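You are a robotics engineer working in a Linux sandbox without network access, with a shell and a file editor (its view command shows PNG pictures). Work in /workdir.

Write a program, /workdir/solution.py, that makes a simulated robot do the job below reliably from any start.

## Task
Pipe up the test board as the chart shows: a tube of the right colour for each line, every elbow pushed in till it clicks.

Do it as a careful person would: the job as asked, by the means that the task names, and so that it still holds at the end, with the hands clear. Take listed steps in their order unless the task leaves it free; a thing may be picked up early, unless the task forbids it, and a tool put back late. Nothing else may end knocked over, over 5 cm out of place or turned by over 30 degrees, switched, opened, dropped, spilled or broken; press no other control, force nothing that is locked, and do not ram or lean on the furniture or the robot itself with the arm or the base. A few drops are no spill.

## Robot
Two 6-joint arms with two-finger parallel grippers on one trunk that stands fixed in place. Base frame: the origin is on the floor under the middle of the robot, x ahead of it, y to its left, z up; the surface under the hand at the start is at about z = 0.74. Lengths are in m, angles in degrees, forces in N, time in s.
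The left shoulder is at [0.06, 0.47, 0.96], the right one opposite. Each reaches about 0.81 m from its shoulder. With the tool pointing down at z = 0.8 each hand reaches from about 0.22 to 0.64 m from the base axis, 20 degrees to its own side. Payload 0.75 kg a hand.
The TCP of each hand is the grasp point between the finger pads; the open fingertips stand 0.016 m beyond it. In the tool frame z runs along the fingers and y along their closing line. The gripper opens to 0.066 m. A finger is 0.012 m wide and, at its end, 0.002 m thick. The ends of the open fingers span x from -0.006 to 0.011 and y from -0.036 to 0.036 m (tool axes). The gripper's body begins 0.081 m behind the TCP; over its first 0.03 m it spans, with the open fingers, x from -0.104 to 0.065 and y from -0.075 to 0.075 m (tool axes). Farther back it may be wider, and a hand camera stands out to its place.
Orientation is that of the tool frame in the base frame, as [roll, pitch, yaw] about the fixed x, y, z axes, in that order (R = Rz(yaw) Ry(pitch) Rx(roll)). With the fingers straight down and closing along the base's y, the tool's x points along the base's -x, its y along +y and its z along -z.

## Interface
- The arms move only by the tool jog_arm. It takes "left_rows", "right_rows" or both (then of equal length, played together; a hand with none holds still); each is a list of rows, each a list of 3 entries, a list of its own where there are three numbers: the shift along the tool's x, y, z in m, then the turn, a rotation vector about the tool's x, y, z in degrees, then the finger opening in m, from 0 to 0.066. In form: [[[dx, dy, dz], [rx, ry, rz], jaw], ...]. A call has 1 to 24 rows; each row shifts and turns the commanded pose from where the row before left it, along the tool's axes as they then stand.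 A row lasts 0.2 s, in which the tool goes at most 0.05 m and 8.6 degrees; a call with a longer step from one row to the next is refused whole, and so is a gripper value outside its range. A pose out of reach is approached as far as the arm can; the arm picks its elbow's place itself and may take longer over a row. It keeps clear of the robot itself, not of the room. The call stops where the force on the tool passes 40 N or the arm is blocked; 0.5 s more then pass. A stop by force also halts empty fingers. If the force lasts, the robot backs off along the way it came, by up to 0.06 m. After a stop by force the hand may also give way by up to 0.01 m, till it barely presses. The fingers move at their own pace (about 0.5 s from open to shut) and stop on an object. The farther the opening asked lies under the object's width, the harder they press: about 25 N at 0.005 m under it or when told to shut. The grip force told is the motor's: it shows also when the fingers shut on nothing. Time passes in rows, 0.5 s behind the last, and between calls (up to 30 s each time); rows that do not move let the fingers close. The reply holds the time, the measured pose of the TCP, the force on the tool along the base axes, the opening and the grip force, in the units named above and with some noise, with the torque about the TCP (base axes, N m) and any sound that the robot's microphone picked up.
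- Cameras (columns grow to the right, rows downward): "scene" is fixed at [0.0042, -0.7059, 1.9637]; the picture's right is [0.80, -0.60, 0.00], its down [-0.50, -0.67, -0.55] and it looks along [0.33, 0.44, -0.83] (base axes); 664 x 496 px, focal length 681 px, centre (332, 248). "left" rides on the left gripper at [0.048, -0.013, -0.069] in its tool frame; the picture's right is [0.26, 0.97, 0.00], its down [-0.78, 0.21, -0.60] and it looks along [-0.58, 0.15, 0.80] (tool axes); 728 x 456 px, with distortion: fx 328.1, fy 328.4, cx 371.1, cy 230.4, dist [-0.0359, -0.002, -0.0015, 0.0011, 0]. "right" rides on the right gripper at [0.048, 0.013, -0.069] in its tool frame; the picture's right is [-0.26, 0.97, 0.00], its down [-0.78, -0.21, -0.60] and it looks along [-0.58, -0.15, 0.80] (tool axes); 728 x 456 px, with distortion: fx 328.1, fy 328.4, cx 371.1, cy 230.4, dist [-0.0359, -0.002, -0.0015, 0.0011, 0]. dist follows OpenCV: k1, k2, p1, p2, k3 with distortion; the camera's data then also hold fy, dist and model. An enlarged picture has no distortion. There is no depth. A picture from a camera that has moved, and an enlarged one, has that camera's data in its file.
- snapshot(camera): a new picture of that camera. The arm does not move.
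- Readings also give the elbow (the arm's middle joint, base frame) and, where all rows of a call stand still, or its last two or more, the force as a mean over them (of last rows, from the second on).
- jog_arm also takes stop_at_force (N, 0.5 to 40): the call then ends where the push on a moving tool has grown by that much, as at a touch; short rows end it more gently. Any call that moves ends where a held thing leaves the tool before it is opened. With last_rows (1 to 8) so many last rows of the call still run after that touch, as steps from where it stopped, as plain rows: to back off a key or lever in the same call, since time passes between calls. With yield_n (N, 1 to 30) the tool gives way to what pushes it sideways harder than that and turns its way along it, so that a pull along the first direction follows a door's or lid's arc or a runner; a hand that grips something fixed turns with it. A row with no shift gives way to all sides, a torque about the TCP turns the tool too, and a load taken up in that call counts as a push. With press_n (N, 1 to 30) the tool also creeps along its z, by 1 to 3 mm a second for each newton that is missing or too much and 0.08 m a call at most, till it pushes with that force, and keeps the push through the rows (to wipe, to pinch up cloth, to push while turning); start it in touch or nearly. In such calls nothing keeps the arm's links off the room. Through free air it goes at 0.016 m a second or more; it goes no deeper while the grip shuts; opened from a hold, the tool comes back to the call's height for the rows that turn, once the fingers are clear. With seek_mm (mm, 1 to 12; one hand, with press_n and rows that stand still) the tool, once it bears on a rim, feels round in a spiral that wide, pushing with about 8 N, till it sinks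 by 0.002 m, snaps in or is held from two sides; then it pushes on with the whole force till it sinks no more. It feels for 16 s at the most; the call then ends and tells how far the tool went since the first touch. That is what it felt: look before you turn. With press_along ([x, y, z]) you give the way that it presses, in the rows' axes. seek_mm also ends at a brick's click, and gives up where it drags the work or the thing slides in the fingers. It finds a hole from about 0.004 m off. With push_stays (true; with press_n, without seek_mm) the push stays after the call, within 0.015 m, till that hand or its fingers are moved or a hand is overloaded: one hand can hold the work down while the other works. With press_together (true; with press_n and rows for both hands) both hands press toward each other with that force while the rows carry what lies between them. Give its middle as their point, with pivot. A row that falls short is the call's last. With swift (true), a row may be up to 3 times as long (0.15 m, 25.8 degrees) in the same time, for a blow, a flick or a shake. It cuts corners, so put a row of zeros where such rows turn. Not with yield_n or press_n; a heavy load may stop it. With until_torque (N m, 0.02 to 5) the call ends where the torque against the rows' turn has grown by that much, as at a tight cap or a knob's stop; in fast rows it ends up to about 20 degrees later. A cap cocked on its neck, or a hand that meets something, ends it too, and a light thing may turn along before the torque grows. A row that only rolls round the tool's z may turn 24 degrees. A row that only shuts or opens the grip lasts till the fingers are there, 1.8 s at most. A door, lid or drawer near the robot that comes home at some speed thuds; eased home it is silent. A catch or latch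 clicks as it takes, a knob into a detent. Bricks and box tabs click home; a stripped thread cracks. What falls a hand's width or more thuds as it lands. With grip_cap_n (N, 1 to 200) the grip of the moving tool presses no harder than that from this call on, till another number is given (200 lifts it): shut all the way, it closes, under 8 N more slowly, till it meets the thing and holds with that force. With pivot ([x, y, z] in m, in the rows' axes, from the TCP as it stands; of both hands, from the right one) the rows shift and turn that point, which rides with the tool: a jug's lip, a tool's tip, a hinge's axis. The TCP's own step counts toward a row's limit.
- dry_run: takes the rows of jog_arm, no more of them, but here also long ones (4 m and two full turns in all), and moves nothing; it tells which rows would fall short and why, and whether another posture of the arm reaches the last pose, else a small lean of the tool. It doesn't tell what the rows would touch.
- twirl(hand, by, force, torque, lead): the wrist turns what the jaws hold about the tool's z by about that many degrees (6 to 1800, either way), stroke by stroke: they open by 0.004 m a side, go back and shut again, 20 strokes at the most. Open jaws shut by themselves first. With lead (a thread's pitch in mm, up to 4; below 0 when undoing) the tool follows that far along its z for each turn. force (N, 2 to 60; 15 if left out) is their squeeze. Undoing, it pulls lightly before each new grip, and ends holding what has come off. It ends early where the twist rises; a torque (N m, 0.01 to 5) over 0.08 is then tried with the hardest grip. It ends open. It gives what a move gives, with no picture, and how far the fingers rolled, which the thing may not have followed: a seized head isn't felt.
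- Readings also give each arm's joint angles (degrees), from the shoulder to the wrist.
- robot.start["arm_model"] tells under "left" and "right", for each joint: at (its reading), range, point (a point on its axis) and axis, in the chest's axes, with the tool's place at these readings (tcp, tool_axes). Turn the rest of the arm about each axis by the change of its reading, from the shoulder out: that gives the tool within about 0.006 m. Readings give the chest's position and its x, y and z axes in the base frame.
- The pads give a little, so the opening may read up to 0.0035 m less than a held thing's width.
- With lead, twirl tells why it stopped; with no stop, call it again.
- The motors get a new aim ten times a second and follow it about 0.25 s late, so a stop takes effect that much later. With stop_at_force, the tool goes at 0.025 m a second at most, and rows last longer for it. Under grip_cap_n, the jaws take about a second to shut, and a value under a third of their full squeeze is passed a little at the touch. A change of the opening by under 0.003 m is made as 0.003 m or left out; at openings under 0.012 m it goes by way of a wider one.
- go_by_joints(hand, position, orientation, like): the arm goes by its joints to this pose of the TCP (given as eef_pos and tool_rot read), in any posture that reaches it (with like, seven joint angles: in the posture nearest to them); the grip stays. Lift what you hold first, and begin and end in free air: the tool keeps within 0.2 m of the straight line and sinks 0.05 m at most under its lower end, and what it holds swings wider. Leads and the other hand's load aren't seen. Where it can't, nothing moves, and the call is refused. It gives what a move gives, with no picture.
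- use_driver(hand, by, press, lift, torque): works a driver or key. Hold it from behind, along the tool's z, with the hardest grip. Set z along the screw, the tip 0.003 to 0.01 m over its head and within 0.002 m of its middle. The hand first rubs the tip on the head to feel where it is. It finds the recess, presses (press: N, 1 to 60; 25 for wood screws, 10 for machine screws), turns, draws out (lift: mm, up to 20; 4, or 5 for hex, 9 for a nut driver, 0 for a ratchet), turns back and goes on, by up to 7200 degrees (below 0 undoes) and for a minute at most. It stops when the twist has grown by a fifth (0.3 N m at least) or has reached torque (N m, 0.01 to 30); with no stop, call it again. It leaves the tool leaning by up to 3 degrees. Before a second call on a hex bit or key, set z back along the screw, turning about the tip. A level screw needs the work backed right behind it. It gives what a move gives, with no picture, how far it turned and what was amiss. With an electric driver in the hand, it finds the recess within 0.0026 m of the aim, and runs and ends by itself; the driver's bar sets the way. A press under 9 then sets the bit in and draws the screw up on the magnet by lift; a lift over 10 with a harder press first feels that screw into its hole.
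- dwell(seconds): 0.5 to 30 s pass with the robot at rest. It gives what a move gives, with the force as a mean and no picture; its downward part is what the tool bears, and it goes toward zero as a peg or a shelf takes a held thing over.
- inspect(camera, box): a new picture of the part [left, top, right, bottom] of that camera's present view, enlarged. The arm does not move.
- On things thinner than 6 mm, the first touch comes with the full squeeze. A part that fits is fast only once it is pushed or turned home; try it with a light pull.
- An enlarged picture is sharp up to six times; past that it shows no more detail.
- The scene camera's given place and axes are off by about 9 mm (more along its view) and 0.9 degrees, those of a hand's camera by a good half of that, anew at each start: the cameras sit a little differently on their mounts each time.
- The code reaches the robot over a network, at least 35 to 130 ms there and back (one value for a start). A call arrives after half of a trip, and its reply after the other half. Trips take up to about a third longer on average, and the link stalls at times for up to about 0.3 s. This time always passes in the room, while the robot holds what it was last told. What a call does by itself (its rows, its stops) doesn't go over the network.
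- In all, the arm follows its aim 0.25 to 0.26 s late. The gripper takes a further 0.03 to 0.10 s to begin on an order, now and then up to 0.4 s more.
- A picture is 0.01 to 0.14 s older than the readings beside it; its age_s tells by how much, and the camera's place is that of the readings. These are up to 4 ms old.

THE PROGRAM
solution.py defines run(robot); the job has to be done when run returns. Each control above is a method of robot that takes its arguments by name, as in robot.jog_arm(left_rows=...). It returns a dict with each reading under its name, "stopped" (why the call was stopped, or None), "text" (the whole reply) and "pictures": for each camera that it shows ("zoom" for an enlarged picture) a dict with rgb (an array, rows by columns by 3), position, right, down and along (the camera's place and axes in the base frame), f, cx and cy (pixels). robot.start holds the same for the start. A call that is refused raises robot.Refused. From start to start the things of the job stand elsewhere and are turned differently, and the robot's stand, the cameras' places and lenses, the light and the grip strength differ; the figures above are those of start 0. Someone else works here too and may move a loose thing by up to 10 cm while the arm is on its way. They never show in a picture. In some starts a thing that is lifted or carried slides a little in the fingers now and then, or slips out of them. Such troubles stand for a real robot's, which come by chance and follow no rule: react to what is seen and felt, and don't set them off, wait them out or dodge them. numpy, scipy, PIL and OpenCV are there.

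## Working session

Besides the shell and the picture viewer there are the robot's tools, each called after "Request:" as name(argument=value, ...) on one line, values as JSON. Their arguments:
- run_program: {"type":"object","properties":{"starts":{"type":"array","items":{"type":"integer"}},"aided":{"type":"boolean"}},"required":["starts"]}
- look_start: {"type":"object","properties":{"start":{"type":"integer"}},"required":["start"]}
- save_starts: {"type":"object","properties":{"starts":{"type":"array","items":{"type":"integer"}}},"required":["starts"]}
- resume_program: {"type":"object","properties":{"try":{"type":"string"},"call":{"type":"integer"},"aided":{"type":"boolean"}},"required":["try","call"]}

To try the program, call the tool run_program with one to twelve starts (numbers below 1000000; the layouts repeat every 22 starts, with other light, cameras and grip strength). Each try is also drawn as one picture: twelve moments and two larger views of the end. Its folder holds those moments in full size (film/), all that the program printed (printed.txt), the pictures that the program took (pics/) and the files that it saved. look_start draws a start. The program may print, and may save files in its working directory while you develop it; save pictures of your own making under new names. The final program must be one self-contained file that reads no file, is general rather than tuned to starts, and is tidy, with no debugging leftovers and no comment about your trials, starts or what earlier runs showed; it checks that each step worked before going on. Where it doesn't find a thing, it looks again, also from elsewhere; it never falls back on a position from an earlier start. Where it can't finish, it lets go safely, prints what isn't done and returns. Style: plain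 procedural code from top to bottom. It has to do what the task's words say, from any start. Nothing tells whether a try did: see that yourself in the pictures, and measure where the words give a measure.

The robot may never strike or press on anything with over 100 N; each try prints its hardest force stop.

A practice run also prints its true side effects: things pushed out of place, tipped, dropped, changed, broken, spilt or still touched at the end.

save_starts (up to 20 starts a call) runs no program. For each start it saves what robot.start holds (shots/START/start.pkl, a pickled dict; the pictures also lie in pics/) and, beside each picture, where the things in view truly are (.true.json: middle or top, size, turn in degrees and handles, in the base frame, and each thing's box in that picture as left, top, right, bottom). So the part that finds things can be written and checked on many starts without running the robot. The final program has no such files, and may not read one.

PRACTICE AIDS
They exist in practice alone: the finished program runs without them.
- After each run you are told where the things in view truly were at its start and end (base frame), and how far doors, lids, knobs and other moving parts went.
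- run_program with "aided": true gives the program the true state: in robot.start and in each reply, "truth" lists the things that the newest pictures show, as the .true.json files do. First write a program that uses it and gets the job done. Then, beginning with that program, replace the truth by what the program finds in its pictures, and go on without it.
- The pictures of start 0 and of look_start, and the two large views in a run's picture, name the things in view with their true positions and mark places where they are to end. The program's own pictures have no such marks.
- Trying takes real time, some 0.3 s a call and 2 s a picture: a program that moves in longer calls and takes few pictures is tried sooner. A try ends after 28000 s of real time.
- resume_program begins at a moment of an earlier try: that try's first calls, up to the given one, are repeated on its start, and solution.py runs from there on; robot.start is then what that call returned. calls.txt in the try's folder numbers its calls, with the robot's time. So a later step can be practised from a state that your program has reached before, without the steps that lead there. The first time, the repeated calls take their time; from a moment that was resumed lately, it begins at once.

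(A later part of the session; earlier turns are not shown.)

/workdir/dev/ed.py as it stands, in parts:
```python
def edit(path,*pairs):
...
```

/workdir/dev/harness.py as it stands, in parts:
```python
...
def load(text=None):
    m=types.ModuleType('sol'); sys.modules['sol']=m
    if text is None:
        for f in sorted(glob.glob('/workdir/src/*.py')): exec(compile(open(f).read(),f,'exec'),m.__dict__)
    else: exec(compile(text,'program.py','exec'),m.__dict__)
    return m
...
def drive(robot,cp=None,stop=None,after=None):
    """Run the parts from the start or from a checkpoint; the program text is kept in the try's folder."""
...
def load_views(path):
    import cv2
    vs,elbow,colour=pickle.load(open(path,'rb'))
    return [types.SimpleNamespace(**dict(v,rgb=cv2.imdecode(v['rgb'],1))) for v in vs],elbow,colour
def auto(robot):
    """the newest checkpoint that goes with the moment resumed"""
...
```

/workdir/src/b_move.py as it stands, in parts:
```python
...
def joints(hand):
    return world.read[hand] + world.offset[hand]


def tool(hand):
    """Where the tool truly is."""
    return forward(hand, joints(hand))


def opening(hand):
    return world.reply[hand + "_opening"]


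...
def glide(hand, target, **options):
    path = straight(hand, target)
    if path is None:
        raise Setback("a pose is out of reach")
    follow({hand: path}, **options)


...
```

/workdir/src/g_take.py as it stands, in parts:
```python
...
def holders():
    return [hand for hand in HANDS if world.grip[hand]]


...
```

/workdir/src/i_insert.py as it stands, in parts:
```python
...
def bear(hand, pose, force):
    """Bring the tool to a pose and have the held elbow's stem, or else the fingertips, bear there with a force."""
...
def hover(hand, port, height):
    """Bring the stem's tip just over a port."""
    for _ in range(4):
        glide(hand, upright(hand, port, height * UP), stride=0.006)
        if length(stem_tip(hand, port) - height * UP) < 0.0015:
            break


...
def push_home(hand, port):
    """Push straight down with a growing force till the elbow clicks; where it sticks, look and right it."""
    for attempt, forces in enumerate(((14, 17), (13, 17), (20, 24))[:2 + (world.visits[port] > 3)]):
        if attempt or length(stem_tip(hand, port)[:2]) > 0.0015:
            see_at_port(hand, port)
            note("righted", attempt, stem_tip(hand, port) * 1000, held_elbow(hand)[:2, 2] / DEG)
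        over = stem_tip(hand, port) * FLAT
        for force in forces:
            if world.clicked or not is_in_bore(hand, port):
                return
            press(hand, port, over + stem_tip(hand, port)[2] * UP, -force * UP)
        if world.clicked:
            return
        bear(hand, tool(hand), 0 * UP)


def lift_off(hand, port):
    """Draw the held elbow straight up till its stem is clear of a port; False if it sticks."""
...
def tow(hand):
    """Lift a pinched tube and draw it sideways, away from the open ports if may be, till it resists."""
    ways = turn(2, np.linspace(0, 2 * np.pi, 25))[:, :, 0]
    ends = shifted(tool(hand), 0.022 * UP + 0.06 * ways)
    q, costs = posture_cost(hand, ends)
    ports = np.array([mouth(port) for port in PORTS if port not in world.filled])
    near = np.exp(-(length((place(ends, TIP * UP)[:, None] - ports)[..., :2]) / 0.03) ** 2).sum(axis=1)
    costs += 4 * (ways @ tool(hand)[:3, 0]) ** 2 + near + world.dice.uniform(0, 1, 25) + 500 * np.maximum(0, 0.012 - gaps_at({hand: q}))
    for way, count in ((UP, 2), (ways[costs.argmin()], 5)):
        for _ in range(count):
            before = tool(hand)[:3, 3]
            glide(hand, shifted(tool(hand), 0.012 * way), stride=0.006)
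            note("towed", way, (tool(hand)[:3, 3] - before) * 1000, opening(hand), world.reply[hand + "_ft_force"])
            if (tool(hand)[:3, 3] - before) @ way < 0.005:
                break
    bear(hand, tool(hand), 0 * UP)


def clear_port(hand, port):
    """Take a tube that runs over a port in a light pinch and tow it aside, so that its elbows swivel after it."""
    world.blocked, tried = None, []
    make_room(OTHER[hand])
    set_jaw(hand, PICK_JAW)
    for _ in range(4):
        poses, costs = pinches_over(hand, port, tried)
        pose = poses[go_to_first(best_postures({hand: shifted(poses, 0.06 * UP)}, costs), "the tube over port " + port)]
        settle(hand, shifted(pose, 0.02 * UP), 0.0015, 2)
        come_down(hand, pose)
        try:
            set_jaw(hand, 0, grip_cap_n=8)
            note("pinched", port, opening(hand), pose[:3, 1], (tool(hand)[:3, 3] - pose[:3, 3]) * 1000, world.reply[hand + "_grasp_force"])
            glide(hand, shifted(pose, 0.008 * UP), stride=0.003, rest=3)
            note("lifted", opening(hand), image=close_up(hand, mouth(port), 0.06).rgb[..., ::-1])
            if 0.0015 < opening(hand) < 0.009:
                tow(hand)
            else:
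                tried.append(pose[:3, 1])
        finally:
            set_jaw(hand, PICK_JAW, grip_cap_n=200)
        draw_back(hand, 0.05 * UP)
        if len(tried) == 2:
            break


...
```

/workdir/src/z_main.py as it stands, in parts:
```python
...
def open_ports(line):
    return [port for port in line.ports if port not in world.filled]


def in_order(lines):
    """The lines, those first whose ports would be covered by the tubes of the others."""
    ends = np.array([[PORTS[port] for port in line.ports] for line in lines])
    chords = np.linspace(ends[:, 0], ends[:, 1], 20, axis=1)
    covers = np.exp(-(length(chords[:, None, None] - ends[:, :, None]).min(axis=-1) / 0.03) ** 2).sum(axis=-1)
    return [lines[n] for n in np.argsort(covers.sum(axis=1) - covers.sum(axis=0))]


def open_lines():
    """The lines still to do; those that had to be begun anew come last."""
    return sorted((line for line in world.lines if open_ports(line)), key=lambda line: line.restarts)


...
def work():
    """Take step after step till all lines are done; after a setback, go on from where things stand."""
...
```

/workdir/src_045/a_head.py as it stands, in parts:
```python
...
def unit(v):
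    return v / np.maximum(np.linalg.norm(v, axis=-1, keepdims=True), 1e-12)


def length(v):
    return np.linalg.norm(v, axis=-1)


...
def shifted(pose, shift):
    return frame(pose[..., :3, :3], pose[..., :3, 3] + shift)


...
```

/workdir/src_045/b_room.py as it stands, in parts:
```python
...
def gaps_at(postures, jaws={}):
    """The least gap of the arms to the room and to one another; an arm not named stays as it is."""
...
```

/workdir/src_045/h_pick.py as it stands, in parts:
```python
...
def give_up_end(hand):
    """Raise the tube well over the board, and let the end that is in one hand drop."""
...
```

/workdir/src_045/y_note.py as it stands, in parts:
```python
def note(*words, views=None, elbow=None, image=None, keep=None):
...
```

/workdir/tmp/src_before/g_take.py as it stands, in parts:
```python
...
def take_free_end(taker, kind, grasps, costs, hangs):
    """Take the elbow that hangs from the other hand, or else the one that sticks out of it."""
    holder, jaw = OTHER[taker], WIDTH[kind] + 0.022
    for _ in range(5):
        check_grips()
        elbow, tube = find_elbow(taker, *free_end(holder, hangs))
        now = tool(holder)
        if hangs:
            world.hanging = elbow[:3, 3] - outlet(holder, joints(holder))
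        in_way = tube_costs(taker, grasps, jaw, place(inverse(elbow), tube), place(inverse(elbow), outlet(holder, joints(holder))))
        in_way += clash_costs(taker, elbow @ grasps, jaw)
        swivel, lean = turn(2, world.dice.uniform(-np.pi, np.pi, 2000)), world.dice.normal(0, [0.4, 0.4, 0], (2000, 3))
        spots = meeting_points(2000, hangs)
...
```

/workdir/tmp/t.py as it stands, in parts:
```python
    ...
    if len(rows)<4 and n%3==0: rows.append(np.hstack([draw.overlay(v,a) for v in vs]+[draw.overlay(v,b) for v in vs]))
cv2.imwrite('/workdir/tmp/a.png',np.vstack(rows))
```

```bash
cd /workdir; d=$(ls -d runs/049*); grep -v "refit\|stroke\|ring \|spot\|swing" $d/log.txt | cut -c1-170; ls $d/*lifted*; cat > dev/tile.py <<'E'
"""tile.py cols files... -> tmp/a.png"""
import cv2,sys,numpy as np
c=int(sys.argv[1]); ims=[cv2.imread(f) for f in sys.argv[2:]]; h,w=ims[0].shape[:2]; s=min(1,1800/(w*c)); w,h=int(w*s),int(h*s)
ims=[cv2.putText(cv2.resize(i,(w,h)),f.split('/')[-2][-8:]+' '+f.split('/')[-1][:5],(5,20),0,0.6,(255,255,255),2) for i,f in zip(ims,sys.argv[2:])]
while len(ims)%c: ims.append(ims[0]*0)
cv2.imwrite('/workdir/tmp/a.png',np.vstack([np.hstack(ims[i:i+c]) for i in range(0,len(ims),c)]))
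E
python3 dev/tile.py 2 $d/*lifted*
```

```text
[687 1242s] == step {'left': 'stem', 'right': None}  4
[695 1255s] pinched A 0.0 [-0.0924  0.9957 -0.0083] [-0.9095  1.9227  6.7213] 18.2
[697 1256s] lifted 0.0
[703 1272s] pinched A 0.0 [ 1.     -0.0043  0.0015] [-1.8379  1.6461 -0.6692] 3.7
[705 1276s] lifted 0.0
[707 1279s] == step {'left': 'stem', 'right': None}  4
[711 1284s] swung 0.6214 2.3399
[711 1284s] arranged 2646 1 0.7788 taker z [-0.1942  0.7035 -0.6836] holder z [-0.4723 -0.855   0.2143]
[717 1294s] last 0.9718 along 0.6153 across 1.9221 body
[718 1296s] settled 0.0007
[719 1297s] opening 0.0116
[721 1300s] == step {'left': None, 'right': 'body'}  4
[744 1330s] hanging 0 0.8699 [ 0.394  -0.0168  0.8647] stem [ 0.2802 -0.7877 -0.5486] arm [-0.0732 -0.5874  0.806 ]
[744 1330s] arranged 3704 28 2.01 taker z [ 0.0682 -0.8818  0.4667] holder z [ 0.7726 -0.3616 -0.5219]
[760 1360s] hanging 0 0.8772 [ 0.3925 -0.0873  0.9758] stem [-0.7539  0.3717 -0.5418] arm [-0.3576  0.4596  0.8129]
[760 1360s] arranged 0 28 -0.3507 taker z [-0.1004 -0.8844  0.4559] holder z [ 0.7713 -0.3676 -0.5197]
[764 1366s] last 0.9388 along 7.2929 across 1.6421 stem
[766 1369s] settled 0.0009
[767 1370s] opening 0.0046
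[767 1370s] == step {'left': 'stem', 'right': 'body'}  4
[788 1420s] brushed [-0.6138 -1.0961  5.0993]
[789 1421s] above [0. 0. 0.] [0.6552 0.9591 2.0971]
[790 1423s] press [0.6552 0.9591 0.    ] [-0. -0. -3.] tip [ 0.8395 -0.243  -3.5286] [-3.3, -7.8, 6.0]
[791 1425s] press [ 0.8395 -0.243  -3.5286] [-0. -0. -8.] tip [ 0.8216 -0.2287 -5.5868] [0.2, 0.3, 9.9]
[792 1426s] press [ 0.8216 -0.2287 -5.5868] [ -0.  -0. -12.] tip [ 1.0732 -0.4881 -8.1414] [-1.1, -2.3, 15.2]
[793 1428s] press [ 1.0732 -0.4881 -8.1414] [ -0.  -0. -14.] tip [ 1.1762 -0.4499 -8.5698] [-1.6, -0.4, 18.9]
[794 1429s] press [ 1.0732 -0.4881 -8.5698] [ -0.  -0. -17.] tip [ 1.2954 -0.506  -9.2379] [2.0, 6.4, 23.3]
[797 1433s] swung 0.7767 2.9357
[797 1433s] righted 1 [ 0.8243  0.3704 -7.0123] [0.7499 0.6666]
[798 1437s] press [ 0.8243  0.3704 -7.0123] [ -0.  -0. -13.] tip [ 1.0331  0.3025 -7.9506] [-4.2, -8.0, 16.7]
[799 1439s] press [ 0.8243  0.3704 -7.9506] [ -0.  -0. -17.] tip [ 1.0662  0.1412 -8.4562] [-1.1, -0.6, 22.8]
[801 1444s] pull 5 [3.7443 1.6073 2.2564]
[802 1446s] SETBACK the elbow did not click into port A
[802 1446s] == step {'left': 'stem', 'right': 'body'}  4
[820 1491s] brushed [-0.0104 -0.7446  4.2235]
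[823 1494s] above [0. 0. 0.] [-0.0356  0.9657  1.7639]
[824 1496s] press [-0.0356  0.9657  0.    ] [-0. -0. -3.] tip [ 0.4793 -0.1891 -2.4302] [-8.6, -14.9, 6.0]
[825 1497s] press [ 0.4793 -0.1891 -2.4302] [-0. -0. -8.] tip [ 0.3764 -0.4084 -4.1646] [0.1, 1.4, 7.2]
[826 1499s] press [ 0.3764 -0.4084 -4.1646] [ -0.  -0. -12.] tip [ 0.4446 -0.4786 -6.5291] [-2.3, -0.5, 17.7]
[827 1501s] press [ 0.4446 -0.4786 -6.5291] [ -0.  -0. -14.] tip [ 0.5562 -0.4802 -6.9319] [-4.0, -2.5, 19.8]
[828 1502s] press [ 0.4446 -0.4786 -6.9319] [ -0.  -0. -17.] tip [ 0.6433 -0.4176 -7.2437] [-8.0, -12.8, 23.8]
[831 1506s] righted 1 [-0.2146  0.4268 -5.6712] [0.269  0.5313]
[832 1509s] press [-0.2146  0.4268 -5.6712] [ -0.  -0. -13.] tip [-0.0577  0.2458 -6.582 ] [-5.6, -10.5, 17.5]
[833 1510s] press [-0.2146  0.4268 -6.582 ] [ -0.  -0. -17.] tip [-0.1634  0.2833 -6.9274] [5.1, 8.2, 17.8]
[836 1514s] righted 2 [-0.0579  0.9011 -6.1816] [0.9189 1.9745]
[837 1518s] press [-0.0579  0.9011 -6.1816] [ -0.  -0. -20.] tip [ 0.3195  0.6377 -7.6263] [-6.3, -11.5, 25.5]
[838 1520s] press [-0.0579  0.9011 -7.6263] [ -0.  -0. -24.] tip [ 0.113   0.4292 -8.2339] [-1.8, -0.4, 30.7]
[840 1526s] pull 5 [-0.1001  1.1289 -1.8145]
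[841 1528s] pull 8 [ 4.1931  4.8891 11.2527]
[842 1529s] SETBACK the elbow did not click into port A
[842 1529s] == step {'left': 'stem', 'right': 'body'}  4
[845 1534s] == step {'left': 'stem', 'right': None}  4
[851 1544s] pinched A 0.0 [0.0304 0.9991 0.0283] [-0.4496  1.8292  1.712 ] 8.0
[853 1548s] lifted 0.0
[860 1562s] pinched A 0.0035 [ 0.9725 -0.2313 -0.0252] [-1.1522 -0.7499 -3.1456] 8.6
[862 1565s] lifted 0.0035
[863 1567s] towed [0. 0. 1.] [-1.3314 -1.1139  8.3212] 0.0035 [2.8, 4.2, -9.5]
[864 1568s] towed [0. 0. 1.] [ 0.3544  0.0879 11.7947] 0.0035 [2.4, 3.7, -8.4]
[865 1570s] towed [ 0.866 -0.5    0.   ] [ 6.1641 -2.7158  2.7763] 0.0035 [-11.1, -10.6, 1.4]
[866 1571s] towed [ 0.866 -0.5    0.   ] [ 7.0234 -2.5633 -1.3812] 0.0035 [-15.2, -12.3, 0.2]
[867 1572s] towed [ 0.866 -0.5    0.   ] [ 5.0616 -0.7888  0.1499] 0.0035 [-16.0, -12.8, 0.3]
[874 1584s] pinched A 0.0032 [ 0.9815 -0.191  -0.0116] [ 1.852  -1.5048 -3.7582] 8.6
[876 1587s] lifted 0.0032
[877 1589s] towed [0. 0. 1.] [-0.9641 -0.9501  8.682 ] 0.0032 [3.1, 2.0, -10.8]
[878 1590s] towed [0. 0. 1.] [-0.7666  0.483   9.4937] 0.0032 [8.0, 9.3, -12.3]
[879 1592s] towed [ 0.866 -0.5    0.   ] [ 4.7764 -1.0909  0.7335] 0.0032 [-13.2, -12.1, 1.1]
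[887 1604s] pinched A 0.0032 [ 0.968  -0.248   0.0392] [-0.4274 -0.7985 -3.1982] 7.2
[889 1608s] lifted 0.0032
[890 1610s] towed [0. 0. 1.] [-0.8892 -1.0276  9.6574] 0.0032 [1.9, 1.3, -10.4]
[891 1611s] towed [0. 0. 1.] [-0.3928 -0.6613  8.1976] 0.0035 [5.9, 6.2, -13.7]
[892 1612s] towed [-0.9659  0.2588  0.    ] [-9.0907 -0.1944 -1.5084] 0.0035 [15.3, 16.3, -9.3]
[893 1614s] towed [-0.9659  0.2588  0.    ] [-9.2117  1.5374 -1.3425] 0.0035 [15.8, 16.8, -9.5]
[894 1615s] towed [-0.9659  0.2588  0.    ] [-6.457   0.8943 -0.4529] 0.0035 [17.5, 18.3, -10.2]
[895 1616s] towed [-0.9659  0.2588  0.    ] [-3.9845 -1.401  -1.4365] 0.0035 [19.8, 18.9, -12.6]
[898 1621s] == step {'left': 'stem', 'right': None}  4
[902 1625s] swung 0.5767 0.3878
[902 1625s] arranged 4387 2 0.5327 taker z [ 0.5747  0.275  -0.7708] holder z [-0.2473 -0.9594  0.1354]
[906 1637s] swung 0.4796 5.4063
[906 1637s] SETBACK the elbow is not in the fingers as it should be
[906 1637s] == step {'left': 'stem', 'right': None}  4
[910 1642s] arranged 4470 1 0.2125 taker z [ 0.8805  0.1758 -0.4401] holder z [-0.2738 -0.9613  0.0317]
[915 1648s] last 0.8444 along -0.494 across 3.9632 body
[918 1651s] settled 0.0012
[919 1652s] opening 0.0119
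[921 1655s] == step {'left': None, 'right': 'body'}  4
[935 1672s] hanging 0 0.9316 [ 0.3319 -0.0029  0.9388] stem [-0.4421 -0.7163 -0.5399] arm [-0.1616 -0.5284  0.8334]
[935 1672s] arranged 3588 28 0.9683 taker z [ 0.9768 -0.1329  0.1678] holder z [ 0.8036  0.2126 -0.5559]
[959 1706s] hanging 0 0.886 [ 0.3803 -0.0588  0.979 ] stem [-0.5171 -0.6677 -0.5355] arm [-0.2272 -0.4961  0.838 ]
[959 1706s] arranged 0 28 -0.6847 taker z [ 0.9732 -0.1468  0.1769] holder z [ 0.8063  0.2213 -0.5486]
[964 1718s] last 0.9752 along 1.5372 across 2.1693 stem
[966 1721s] settled 0.0008
[967 1722s] opening 0.0046
[967 1722s] == step {'left': 'stem', 'right': 'body'}  4
[967 1722s] Traceback (most recent call last):
  File "/workdir/dev/harness.py", line 50, in drive
    if cp: m.take_readings(robot.start); (after or (lambda m:m.work()))(m)
                                         ~~~~~~~~~~~~~~~~~~~~~~~~~~~~~~^^^
  File "solution.py", line 6, in after
    m.work()
    ~~~~~~^^
  File "/workdir/src/z_main.py", line 253, in work
    checkpoint()
    ~~~~~~~~~~^^
  File "/workdir/src/y_note.py", line 34, in checkpoint
    raise SystemError("dev stop")
SystemError: dev stop

runs/049_start119/n0697_lifted.jpg
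runs/049_start119/n0705_lifted.jpg
runs/049_start119/n0853_lifted.jpg
runs/049_start119/n0862_lifted.jpg
runs/049_start119/n0876_lifted.jpg
runs/049_start119/n0889_lifted.jpg
```

View /workdir/tmp/a.png

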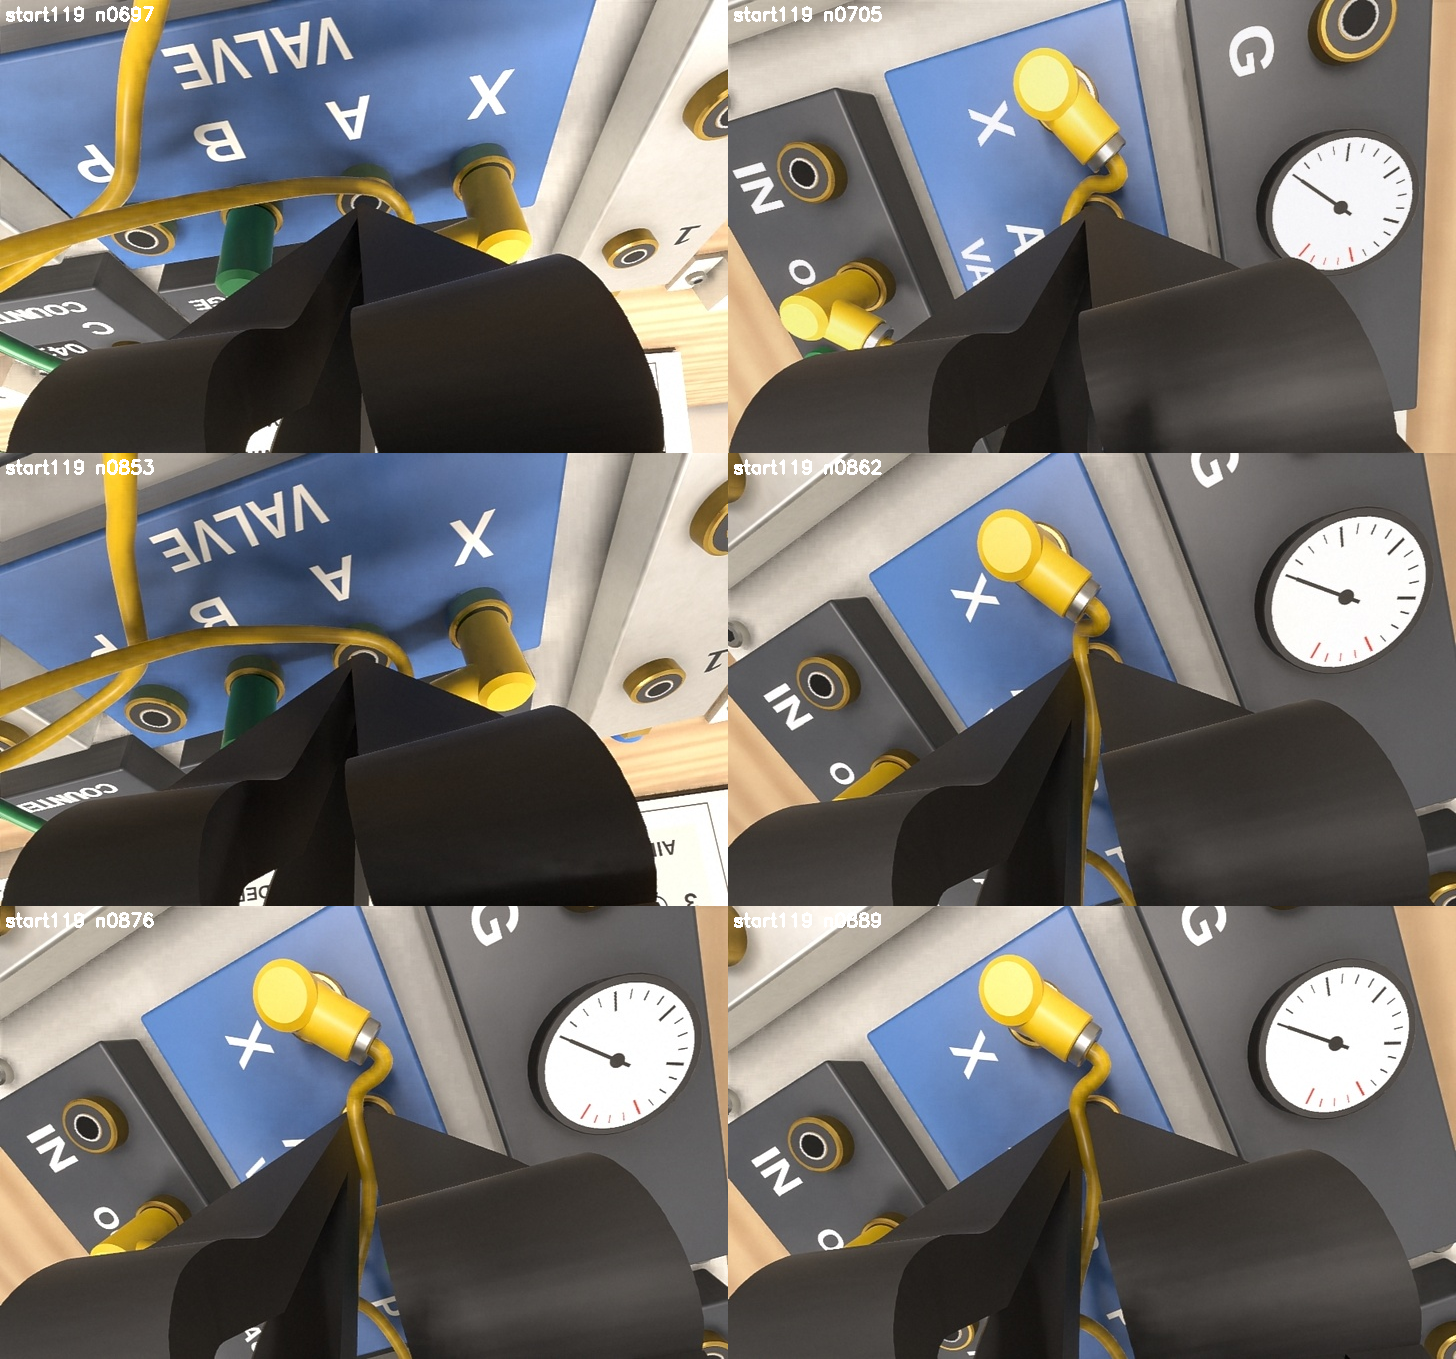

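```bash
cd /workdir; cat dev/zooms.py dev/boards.py; grep -n "^PORTS" -A8 src/d_board.py; for d in runs/0[34]*_start*; do c=$(grep -c "did not click" $d/log.txt 2>/dev/null); [ "$c" != 0 -a -n "$c" ] && echo $d $(grep "did not click" $d/log.txt | awk '{print substr($1,2)":"$NF}'); done
```

```text
"""zooms.py RUN start@call ...: the two newest refit views, whole, with the elbow drawn"""
import sys; from harness import *; import cv2
m=load(); ims=[]
for a in sys.argv[2:]:
    s,n=a.split('@'); f=[f for f in sorted(glob.glob(f'/workdir/runs/{sys.argv[1]}_start{s}/v*_refit.pkl')) if int(f.split('/v')[-1][:4])<=int(n)][-1]
    vs,elbow,colour=load_views(f)
    for v in (vs+vs)[:2]:
        im=v.rgb.copy()
        for p in m.project(v,m.place(elbow,np.array([[0,0,0.03],[0,0,0.044]]))): cv2.circle(im,p.astype(int).tolist(),4,(255,0,255),-1)
        cv2.putText(im,a+v.hand[0],(5,30),0,1.1,(255,0,255),2); ims.append(cv2.resize(im,(437,274),interpolation=cv2.INTER_AREA))
while len(ims)%4: ims.append(ims[0]*0)
cv2.imwrite('/workdir/tmp/a.png',np.vstack([np.hstack(ims[i:i+4]) for i in range(0,len(ims),4)])[...,::-1])
import sys; from harness import *; import cv2
m=load(); ims=[]
for a in sys.argv[1:]:
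    s,n=a.split('@'); R='038' if 43<int(s)<57 else '037'; R,s=s.split(':') if ':' in s else (R,s); f=[f for f in sorted(glob.glob(f'/workdir/runs/{R}_start{s}/v*_tubes.pkl')) if int(f.split('/v')[-1][:4])<=int(n)][-1]
    cp=[c for c in sorted(glob.glob(f'/workdir/runs/{R}_start{s}/cp*.pkl')) if int(c[-8:-4])<=int(n)][-1]
    restore(m,cp); vs,filled,_=load_views(f); W=m.world; W.filled=filled
    tubes=m.find_tubes(vs,m.table_points('board',0.004),0.064)
    plane=m.shifted(W.board,-0.02*m.UP); xs=np.arange(-0.27,0.27,0.0007); ys=np.arange(0.19,-0.19,-0.0007)
    best=max(vs,key=lambda v:m.in_picture(v,m.project(v,m.place(plane,m.lattice(0,(0.2,0.15,0),0.02).reshape(-1,3)))).mean()-0.5*v.pose[2,2])
    im=m.flatten(best,plane,xs,ys).copy()
    for t in tubes:
        e=best.pose[:3,3]; p=t.line; q=e+(p-e)*((plane[2,3]-e[2])/(p[:,2]-e[2]))[:,None]; q=m.place(m.inverse(plane),q)
        px=np.int32(np.column_stack([(q[:,0]+0.27)/0.0007,(0.19-q[:,1])/0.0007]))
        if not t.seated:
            cv2.polylines(im,[px],False,(255,0,255),1); cv2.putText(im,f'{t.colour[0]}{t.score:.0f}',px[0].tolist(),0,0.6,(255,255,255),2)
    cv2.putText(im,a,(5,25),0,0.8,(255,0,255),2); ims.append(im)
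while len(ims)%2: ims.append(ims[0]*0)
cv2.imwrite('/workdir/tmp/a.png',np.vstack([np.hstack(ims[i:i+2]) for i in range(0,len(ims),2)])[...,::-1])
5:PORTS = {name: np.array([x, y, 0]) / 1000 for name, (x, y) in {
6-    "1": (-109, 48), "2": (-109, -10), "3": (-109, -68), "G": (-49, 70), "C": (105, 74),
7-    "X": (-49, 0), "A": (-16, 0), "B": (17, 0), "P": (50, 0), "UP": (105, -6),
8-    "IN": (-49, -78), "OUT": (-13, -78), "AUX": (25, -78), "DOWN": (105, -66)}.items()}
9-PORT_POINTS = np.array(list(PORTS.values()))
10-CHART_POINTS = 1.17 * PORT_POINTS  # the chart is an enlarged plan of the board
11-BLUE_VALVE = np.array(list(itertools.product((-71, 67), (-48, 21), (-26, -5)))) / 1000  # its corners
12-VALVE_PORTS = "X", "A", "B", "P"  # where a blue elbow is hard to see, should it have to be taken again
13-
runs/035_start10 770:B 1174:IN 2079:3 2100:3
runs/035_start11 1624:DOWN 2084:OUT 3909:3 4338:3 4506:3 5267:3 5281:3 5302:3
runs/035_start110 847:P
runs/035_start112 1533:B 3796:G 3814:G
runs/035_start113 857:B
runs/035_start12 610:B
runs/035_start14 793:P 1085:B 2022:B 2313:B 2330:B 3581:1
runs/035_start19 682:2 966:X 983:X 998:X 1296:P 1351:G 1373:G 1390:G 1437:G 2056:DOWN 2512:B 2757:B 2779:B 2801:B 3284:3
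runs/035_start27 878:X 898:X 913:X 2178:P 2194:P 2221:P 2281:P 2304:P
runs/035_start35 830:P 2116:OUT 2136:OUT 2176:OUT 2483:OUT 2541:OUT 2558:OUT 2573:OUT 3316:3 3386:G 3455:G
runs/035_start9 447:AUX 861:B 882:B 907:B 1246:P 1613:IN 1693:IN
runs/037_start23 950:A 993:A 1056:A
runs/037_start24 830:A 892:A 1086:A 1169:A
runs/037_start25 1146:IN
runs/037_start37 1043:3 1085:3 1134:3 1601:B
runs/037_start38 637:2 669:2 701:2
runs/038_start44 573:A
runs/038_start45 965:A 990:A 1069:A
runs/038_start47 930:1 958:1 993:1 1058:1 1094:1
runs/038_start53 858:P 887:P
runs/043_start47 971:1
runs/045_start106 243:OUT 279:OUT 1015:1
runs/045_start116 862:X 1029:A 1440:AUX 1473:AUX 1553:AUX 1596:AUX 1677:AUX 1717:AUX 1801:AUX 1843:AUX 1944:AUX 1984:AUX 2188:AUX 2534:AUX
runs/045_start117 1552:3
runs/045_start118 1606:A
runs/045_start119 654:A 684:A 782:A 823:A 874:A
runs/045_start50 826:A
runs/045_start57 958:A 1004:A
runs/045_start58 672:P
runs/045_start63 431:X 470:X 508:X
runs/049_start119 802:A 842:A
```

```bash
cd /workdir; cat > tmp/t.py <<'E'
from harness import *
import re
m=load()
for d in sorted(glob.glob('/workdir/runs/03[78]_*')+glob.glob('/workdir/runs/045_*')):
    prev=set(); out=[]
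    no=[(int(a),b) for a,b in re.findall(r'\[(\d+) \d+s\] SETBACK the elbow did not click into port (\w+)',open(d+'/log.txt').read())]
    for f in sorted(glob.glob(d+'/cp*.pkl')):
        w=pickle.load(open(f,'rb')); new=set(w['filled'])-prev; prev=set(w['filled'])
        for p in new:
            k=sum(1 for n,q in no if q==p and n<=int(f[-8:-4]))
            out.append(f"{p}{w['line'].inserter[0]}{(round(np.degrees(w['bearing']))+180)%360-180:+d}"+'!'*min(k,4))
    print(d[-12:],' '.join(out))
E
dev/py tmp/t.py
```

```text
037_start114 OUTl-35 Xl-60 AUXr-35 Cr+75 2r+30 Pr-175
037_start115 OUTl-35 Xl-20 2r+30 Pr+0 INl-5 1l-95 AUXr-25 Cr+75
/037_start23 DOWNl-40 Bl-35 OUTl-15 Xl-125 Pl-10 2l-105 INl+15 1l-95 Ar+5!!! UPr+110 AUXr+10 Cr+75 3l+25
/037_start24 OUTl-35 Xl-60 2r+30 Pr+0 Br-30 DOWNr+120 Ar+0!!!! UPr+110 INl-15
/037_start25 OUTl-30 Xl-60 Br-25 DOWNr-30 2r+30 Pr+0 Ar+0 UPr+115 INl+15! 1l-95
/037_start26 OUTl-35 Xl-60 2r+30 Pr+0 Br-25 DOWNr-35 AUXr-10 Cr+75 Ar+0 UPr+110
/037_start28 OUTl-15 Xl-60 Br-25 DOWNr+125 2r+30 Pr+0 Ar+0 UPr+110 INl-10
/037_start29 OUTl-35 Xl-60 2r+25 Pr-5 Br-30 DOWNr-40 Ar+0 UPr+110 INl-45 1l-50 3r+35 Gr+60 AUXr-10 Cr+70
/037_start37 OUTl-35 Xl-60 Ar+5 UPr+120 2r+30 Pr+5 INl-10 1l-90 3r+65!!! Gr+60 AUXr-20 Cr+75
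/037_start38 OUTl-30 Xl-25 Br-20 DOWNr+125 INl+10 1l-95 Ar+0 UPr+120 3r+60 Gr+60
/037_start39 OUTl-10 Xl-65 DOWNl-40 Bl-35 Pl-20 2l-100 Ar+15 UPr+70 INl+15 1l-90 3l+30
/037_start40 OUTl-35 Xl-55 2r+30 Pr+5 Br-15 DOWNr+125 AUXr-5 Cr+70 INl-10 1l-95
/038_start44 OUTr-35 Xr+75 Br-30 DOWNr-35 Ar+0! UPr+115 2r+25 Pr-5 INl-45 1l-50 3r+30 Gr+60 AUXr-10 Cr+70
/038_start45 DOWNl-25 Bl-35 OUTl-15 Xl-125 Pl-10 2l-105 INl+10 1l-95 Ar+10!!! UPr+105 AUXr+10 Cr+75 3l+25 Gl-90
/038_start46 OUTl-35 Xl-60 2r+30 Pr+0 Ar+0 UPr+105 INl-15 1l-95 Br-30 DOWNr-35 AUXr-5 Cr+75 3r+60 Gr+60
/038_start47 OUTl-30 Xl-60 Br-25 DOWNr+120 2r+30 Pr+0 Ar+0 UPr+110 INl-10 1l-95!!!! AUXr+0 Cr+75 3r+60 Gr+60
/038_start48 OUTl-15 Xl-60 2r+30 Pr+0 Br-25 DOWNr-35 INl+5 1l-95 Ar+0 UPr+115 3r+65 Gr+60 AUXr-10 Cr+75
/038_start49 OUTl-35 Xl-60 2r+30 Pr+0 INl-10 1l-90 AUXr-15 Cr+75 Br-25 DOWNr+120 Ar+0 UPr+115 3r+55 Gr+60
/038_start51 OUTl-45 Xl-60 2r+25 Pr-5 Br-30 DOWNr-35 Ar+0 UPr+105 INl-45 1l-50 3r+70 Gr+60 AUXr-10 Cr+70
/038_start52 OUTl-35 Xl-60 2r+30 Pr-5 Br-30 DOWNr-40 INl-5 1l-95 Ar+0 UPr+110 3r+70 Gr+60 AUXr-5 Cr+75
/038_start53 OUTl-30 Xl-60 Br-25 DOWNr+120 Ar+0 UPr+115 2r+35 Pr+0!! 2l-105 INl-15 1l-95 AUXr+5 Cr+75 3r+55 Gr+60
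/038_start54 OUTl-10 Xl-65 Pl-20 2l-95 Ar+10 UPr+70 DOWNl-40 Bl-40 INl+15 1l-90 AUXr+15 Cr+70 3l+30 Gl-75
/038_start55 OUTl-30 Xl-60 2r+35 Pr+5 INl-5 1l-95 Br-20 DOWNr+125 AUXr-5 Cr+75 Ar+0 UPr+115 3r+60 Gr+60
/038_start56 OUTl-10 Xl-65 DOWNl-35 Bl-35 Pl-20 2l-100 Ar+10 UPr+75 INl+15 1l-90 AUXr+20 Cr+70 3l+30 Gl-75
045_start105 OUTl-15 OUTl-10 Xl-60 DOWNl-40 Bl-35 2l-105 2l-60 Pl-15 Ar+15 UPr+70 INl+15 1l-90 3l+25 3l+30 Gl-75 AUXr+20 Cr+70
045_start106 OUTl-45!! OUTl-40!! Xl-55 2r+30 Pr+0 INl-10 1l-85! Br-25 Br-30 DOWNr+125 AUXr-5 Cr+71 3r+55 3r+55 Gr+60 Ar+0 UPr+110
045_start116 Br-25 DOWNr+120 2r+30 2r+35 Pr+0 OUTl-25 Xl-60! Ar-5! UPr+105 INl-10 INl-10 1l-95
045_start117 OUTl-45 Xl-60 2r+25 Pr-5 Br-30 Br-30 DOWNr-35 Ar+0 UPr+105 INl-50 INl-45 1l-50 3r+70! Gr+60 AUXr-10 AUXr-10 Cr+70
045_start118 OUTl-35 OUTl-50 Xl-60 2r+30 2r+25 Pr+0 Br-30 Br-30 DOWNr+125 INl-10 1l-95 Ar+0! Ar+0! UPr+110 3r+45 Gr+60 AUXr-5 Cr+75
045_start119 OUTl-35 OUTl-45 Xl-60 Br-25 DOWNr+120 Ar+0!!!! OUTl-45 Xl-70
/045_start50 Br-25 DOWNr+120 OUTl-25 Xl-65 2r+25 Pr+0 Ar+0! UPr+105 INl-5 1l-95 AUXr+15 Cr+75 3r+35 Gr+60
/045_start57 OUTr-35 Xr+120 Br-35 DOWNr-35 2r+25 Pr-5 INl+115 1l-50 Ar+5!! UPr+110 3r+35 Gr+60 AUXr-5 Cr+75
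/045_start58 OUTl-15 Xl-60 AUXr+25 Cr+70 2l-100 Pl-20! DOWNl-40 Bl-40 INl+15 1l-90 Ar+35 UPr+10 3l+25 Gl-75
/045_start59 OUTl-30 Xl-60 Ar+0 UPr+115 2r+35 Pr+5 Br-20 DOWNr-30 INl-10 1l-95 AUXr+0 Cr+75 3r-120 Gr+60
/045_start60 OUTl-20 Xl-25 2r+30 Pr+5 Ar+0 UPr+110 Br-25 DOWNr-30 INl-10 1l-90 3r+60 Gr+60 AUXr-10 Cr+70
/045_start63 OUTl-15 Xl-60!!! 2l-100 Pl-15 INl+10 1l-90 Ar+35 UPr+15 3l+25 Gl-75 DOWNl-40 Bl-40 AUXr+15 Cr+70
```

```bash
cd /workdir; cat > dev/noclicks.py <<'E'
"""noclicks.py RUN_start@call ...: the views at the port in the visit that ended at that call"""
import sys; from harness import *; import cv2,re
m=load(); ims=[]
for a in sys.argv[1:]:
    s,n=a.split('@'); R,s=s.split(':'); d=f'/workdir/runs/{R}_start{s}'
    L=open(d+'/log.txt').read(); k=max(int(x) for x in re.findall(r'\[(\d+) \d+s\] brushed',L) if int(x)<=int(n))
    f=[f for f in sorted(glob.glob(d+'/v*_refit.pkl')) if int(f.split('/v')[-1][:4])<=k][-1]
    vs,elbow,colour=load_views(f); port=re.search(rf'\[{n} \d+s\] SETBACK.*port (\w+)',L); port=port[1] if port else ''
    for v in (vs+vs)[:2]:
        im=v.rgb.copy()
        cv2.putText(im,a+' '+port,(5,30),0,1.1,(255,0,255),2); ims.append(cv2.resize(im,(480,300),interpolation=cv2.INTER_AREA))
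while len(ims)%4: ims.append(ims[0]*0)
cv2.imwrite('/workdir/tmp/a.png',np.vstack([np.hstack(ims[i:i+4]) for i in range(0,len(ims),4)])[...,::-1])
E
dev/py dev/noclicks.py 037:23@950 037:24@830 038:44@573 038:45@965 045:116@1029 045:118@1606 045:50@826 045:57@958 045:58@672 038:53@858 045:116@1440 045:116@862
```

```text
(no output)
```

View /workdir/tmp/a.png

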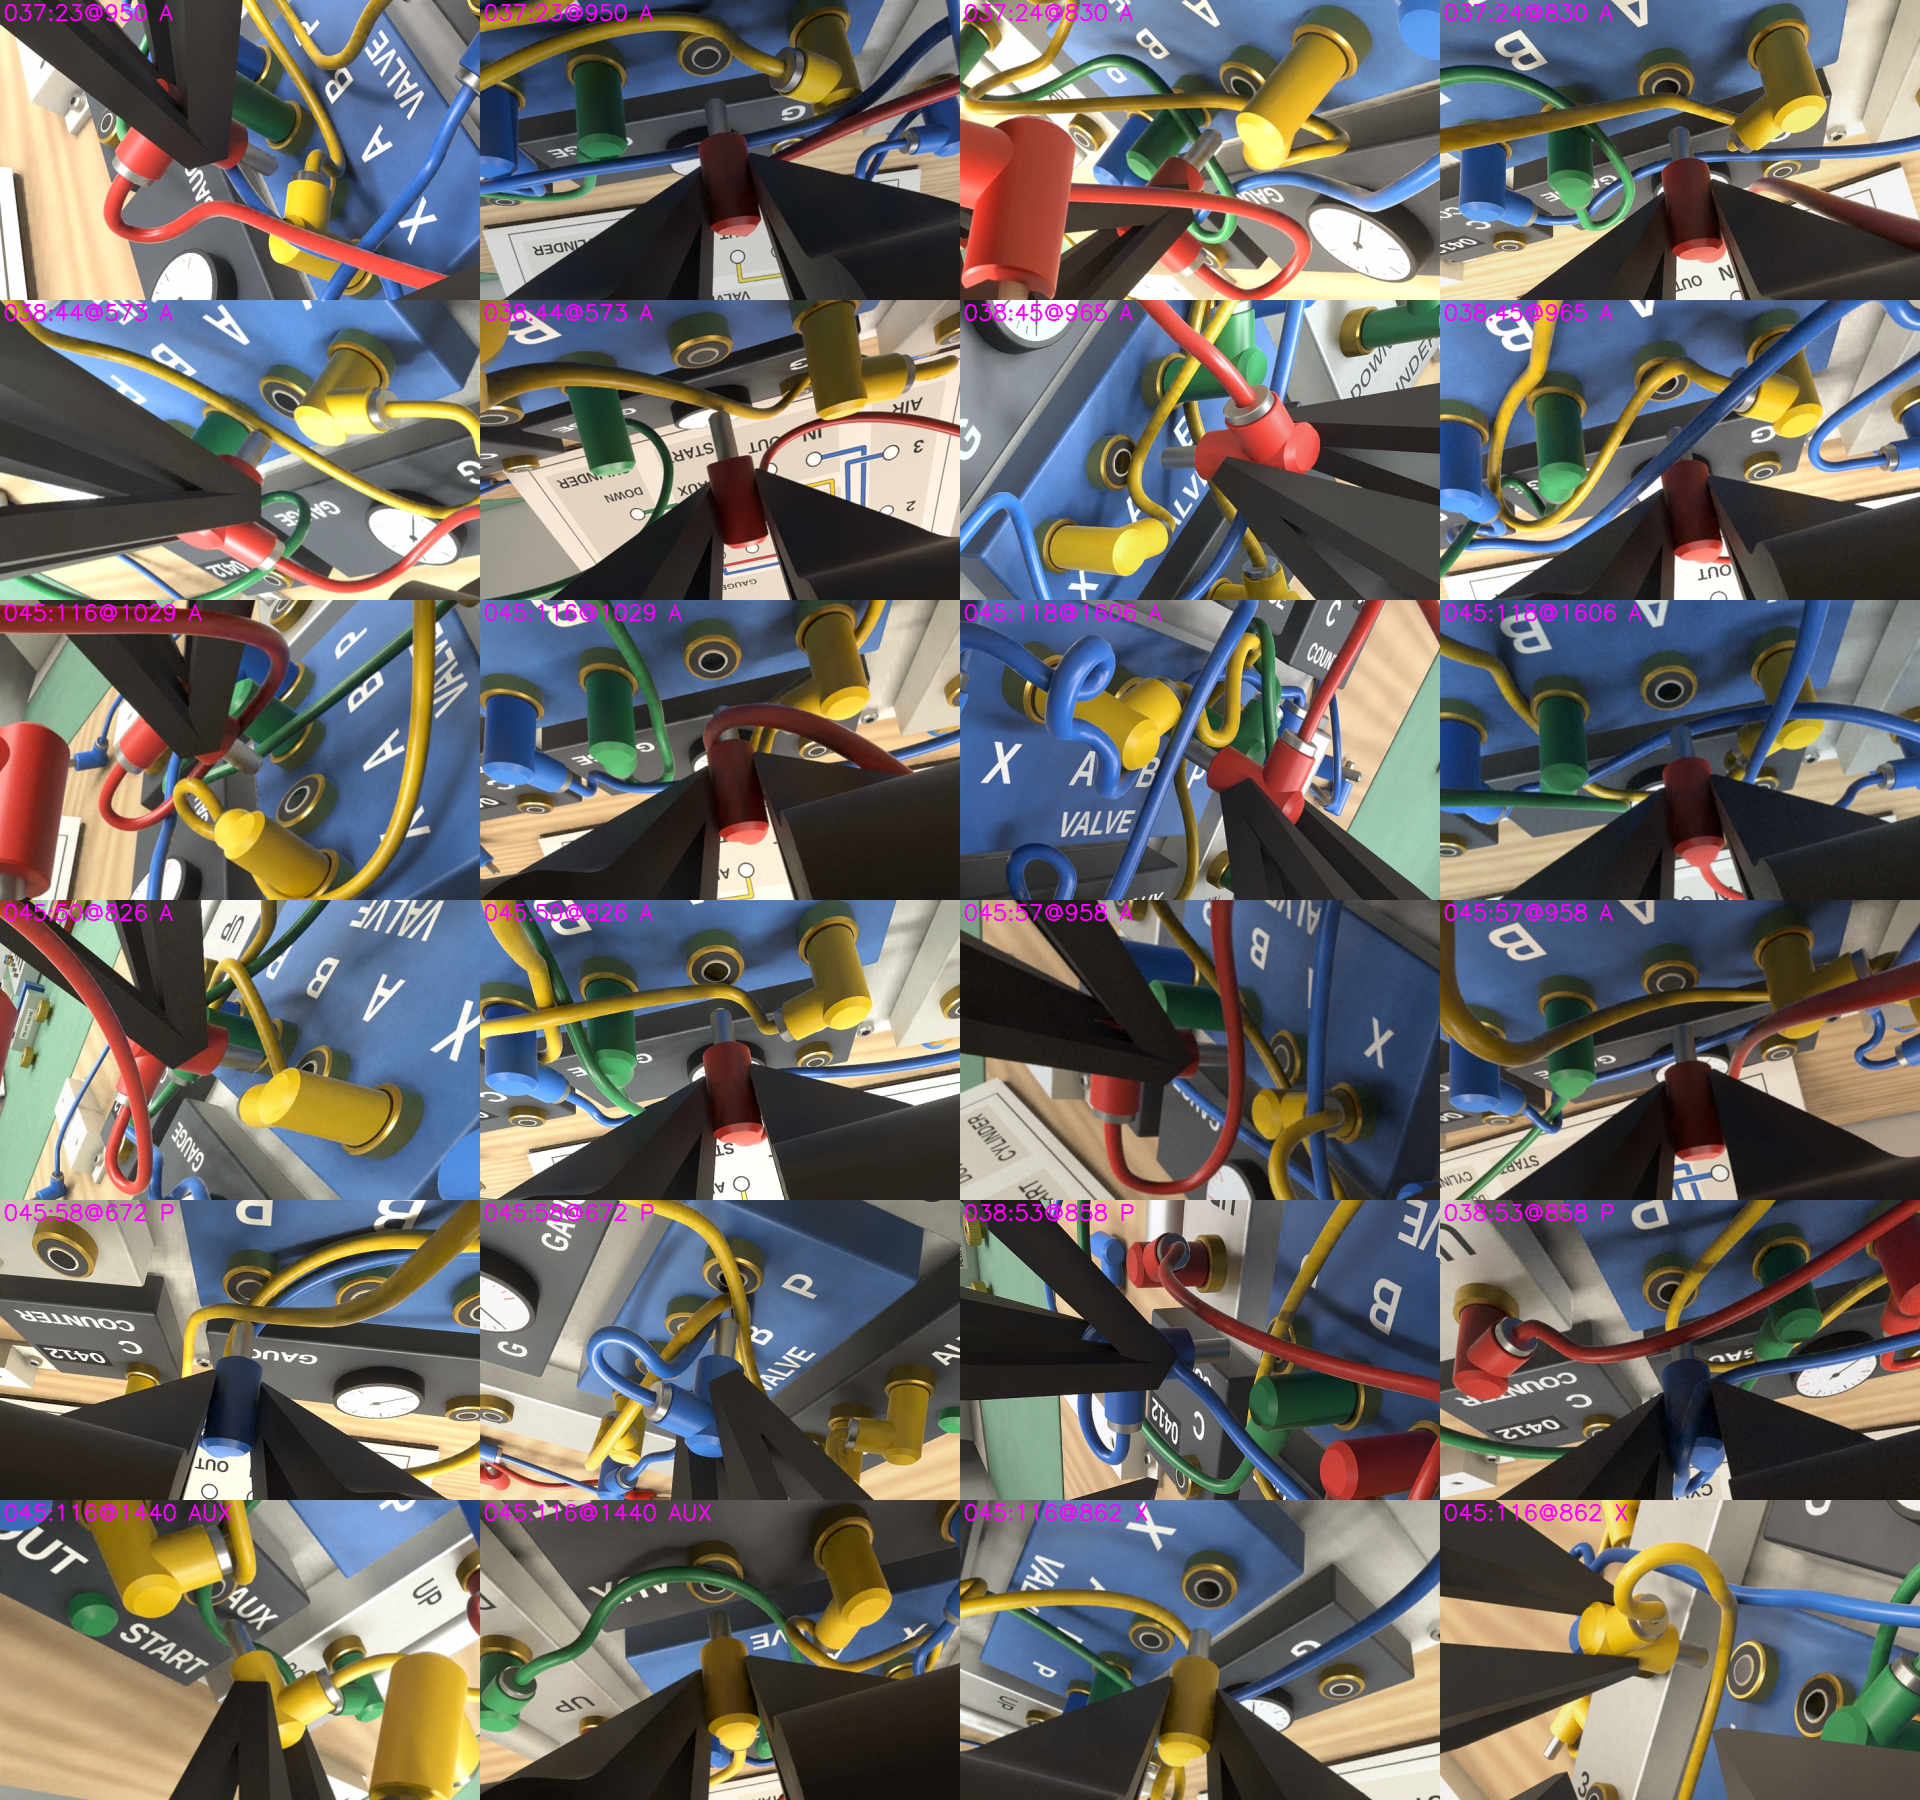

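```bash
cd /workdir; cat > tmp/e.py <<'E'
from ed import edit
edit('i_insert.py',
(('    for way, count in ((UP, 2)','    bear(hand, tool(hand), 0 * UP)\n\n\ndef clear_port'),'''    way = ways[costs.argmin()]
    for _ in range(2):
        glide(hand, shifted(tool(hand), 0.012 * UP), stride=0.006)
    for _ in range(7):
        before = tool(hand)[:3, 3]
        glide(hand, shifted(tool(hand), 0.012 * way), stride=0.006)
        gone = (tool(hand)[:3, 3] - before) * FLAT
        note("towed", way, gone * 1000, opening(hand), world.reply[hand + "_ft_force"])
        way = unit(gone)
        if length(gone) < 0.004 or gaps_at({hand: joints(hand)}) < 0.015:
            break
'''),
('"""Lift a pinched tube and draw it sideways, away from the open ports if may be, till it resists."""','"""Lift a pinched tube and draw it away from the open ports, following where it gives, till it resists."""'),
('''    for _ in range(4):
        poses, costs = pinches_over''','''    for _ in range(5):
        poses, costs = pinches_over'''),
('if len(tried) == 2:','if len(tried) == 3:'))
edit('z_main.py',
(('def in_order(lines):','def open_lines():'),'''def in_order(lines):
    """The lines from the middle of the board's right to its left, as slack tubes tend to fall over to the right."""
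    sequence = ["P", "AUX", "B", "A", "X", "IN", *PORTS]
    return sorted(lines, key=lambda line: min(sequence.index(port) for port in line.ports))


'''))
E
dev/py tmp/e.py; cat > solution.py <<'EOT'
import sys; sys.path.insert(0,'/workdir/dev')
from harness import *
def after(m):
    w=m.world
    if m.holders(): w.blocked=m.open_ports(w.line)[0]; m.give_up_end(w.line.inserter)
    m.work()
def run(robot):
    S={}
    drive(robot,auto(robot),stop=lambda w,P:len(w.filled)>S.setdefault('n',len(w.filled)) or P.n>S.setdefault('c',P.n)+200,after=after)
EOT
```

```text
(no output)
```

Request:
resume_program(try="045_start116", call=1473, aided=true)

```text
start 116: the program ran to its end; ended at 3073 s after 250 calls; force stops 1, the hardest at 40 N; side effects: tb yellow3 a is still touched; tb yellow3 b is still touched; picture: runs/050_start116/film.png
truly, at the start (base frame, m): blue air tube middle [0.574, 0.23, 0.768]; blue elbow middle [0.461, 0.228, 0.746], turned -8.0 degrees; blue elbow middle [0.604, 0.217, 0.746], turned -25.0 degrees; blue air tube middle [0.502, -0.3, 0.753]; blue elbow middle [0.375, -0.325, 0.746], turned -158.0 degrees; blue elbow middle [0.631, -0.285, 0.76], turned -95.0 degrees; blue air tube middle [0.436, 0.41, 0.743]; blue elbow middle [0.313, 0.386, 0.746], turned 20.0 degrees; blue elbow middle [0.54, 0.388, 0.747], turned -124.0 degrees; yellow air tube middle [0.451, 0.156, 0.743]; yellow elbow middle [0.39, 0.146, 0.749], turned -43.0 degrees; yellow elbow middle [0.48, 0.144, 0.746], turned -102.0 degrees; yellow air tube middle [0.377, -0.371, 0.743]; yellow elbow middle [0.284, -0.411, 0.749], turned 167.0 degrees; yellow elbow middle [0.5, -0.373, 0.751], turned 162.0 degrees; red air tube middle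 [0.574, 0.356, 0.75]
truly, at the end (base frame, m): blue air tube middle [0.476, 0.007, 0.787]; blue elbow middle [0.448, 0.079, 0.778], turned -62.0 degrees; blue elbow middle [0.458, -0.082, 0.778], turned -80.0 degrees; blue air tube middle [0.458, 0.024, 0.802]; blue elbow middle [0.38, 0.015, 0.777], turned -101.0 degrees; blue elbow middle [0.499, 0.07, 0.778], turned 175.0 degrees; blue air tube middle [0.436, 0.41, 0.743]; blue elbow middle [0.313, 0.386, 0.746], turned 20.0 degrees; blue elbow middle [0.54, 0.388, 0.747], turned -125.0 degrees; yellow air tube middle [0.399, 0.069, 0.999]; yellow elbow middle [0.396, 0.079, 0.904], turned -7.0 degrees; yellow elbow middle [0.358, 0.084, 1.086], turned -166.0 degrees; yellow air tube middle [0.434, 0.005, 0.783]; yellow elbow middle [0.38, -0.02, 0.778], turned -93.0 degrees; yellow elbow middle [0.458, 0.014, 0.778], turned -106.0 degrees; red air tube middle [0.468, -0.057, 0.803]
from (np.float64(0.0006000000000000033), '/workdir/runs/045_start116/cp1473.pkl')
ended by SystemError('dev stop')
seen 7 2:b1 P:b1 IN:b0 1:b1 OUT:y1 X:y1 UP:r1
filled 10 mishaps 0 calls 1720 real 715
```

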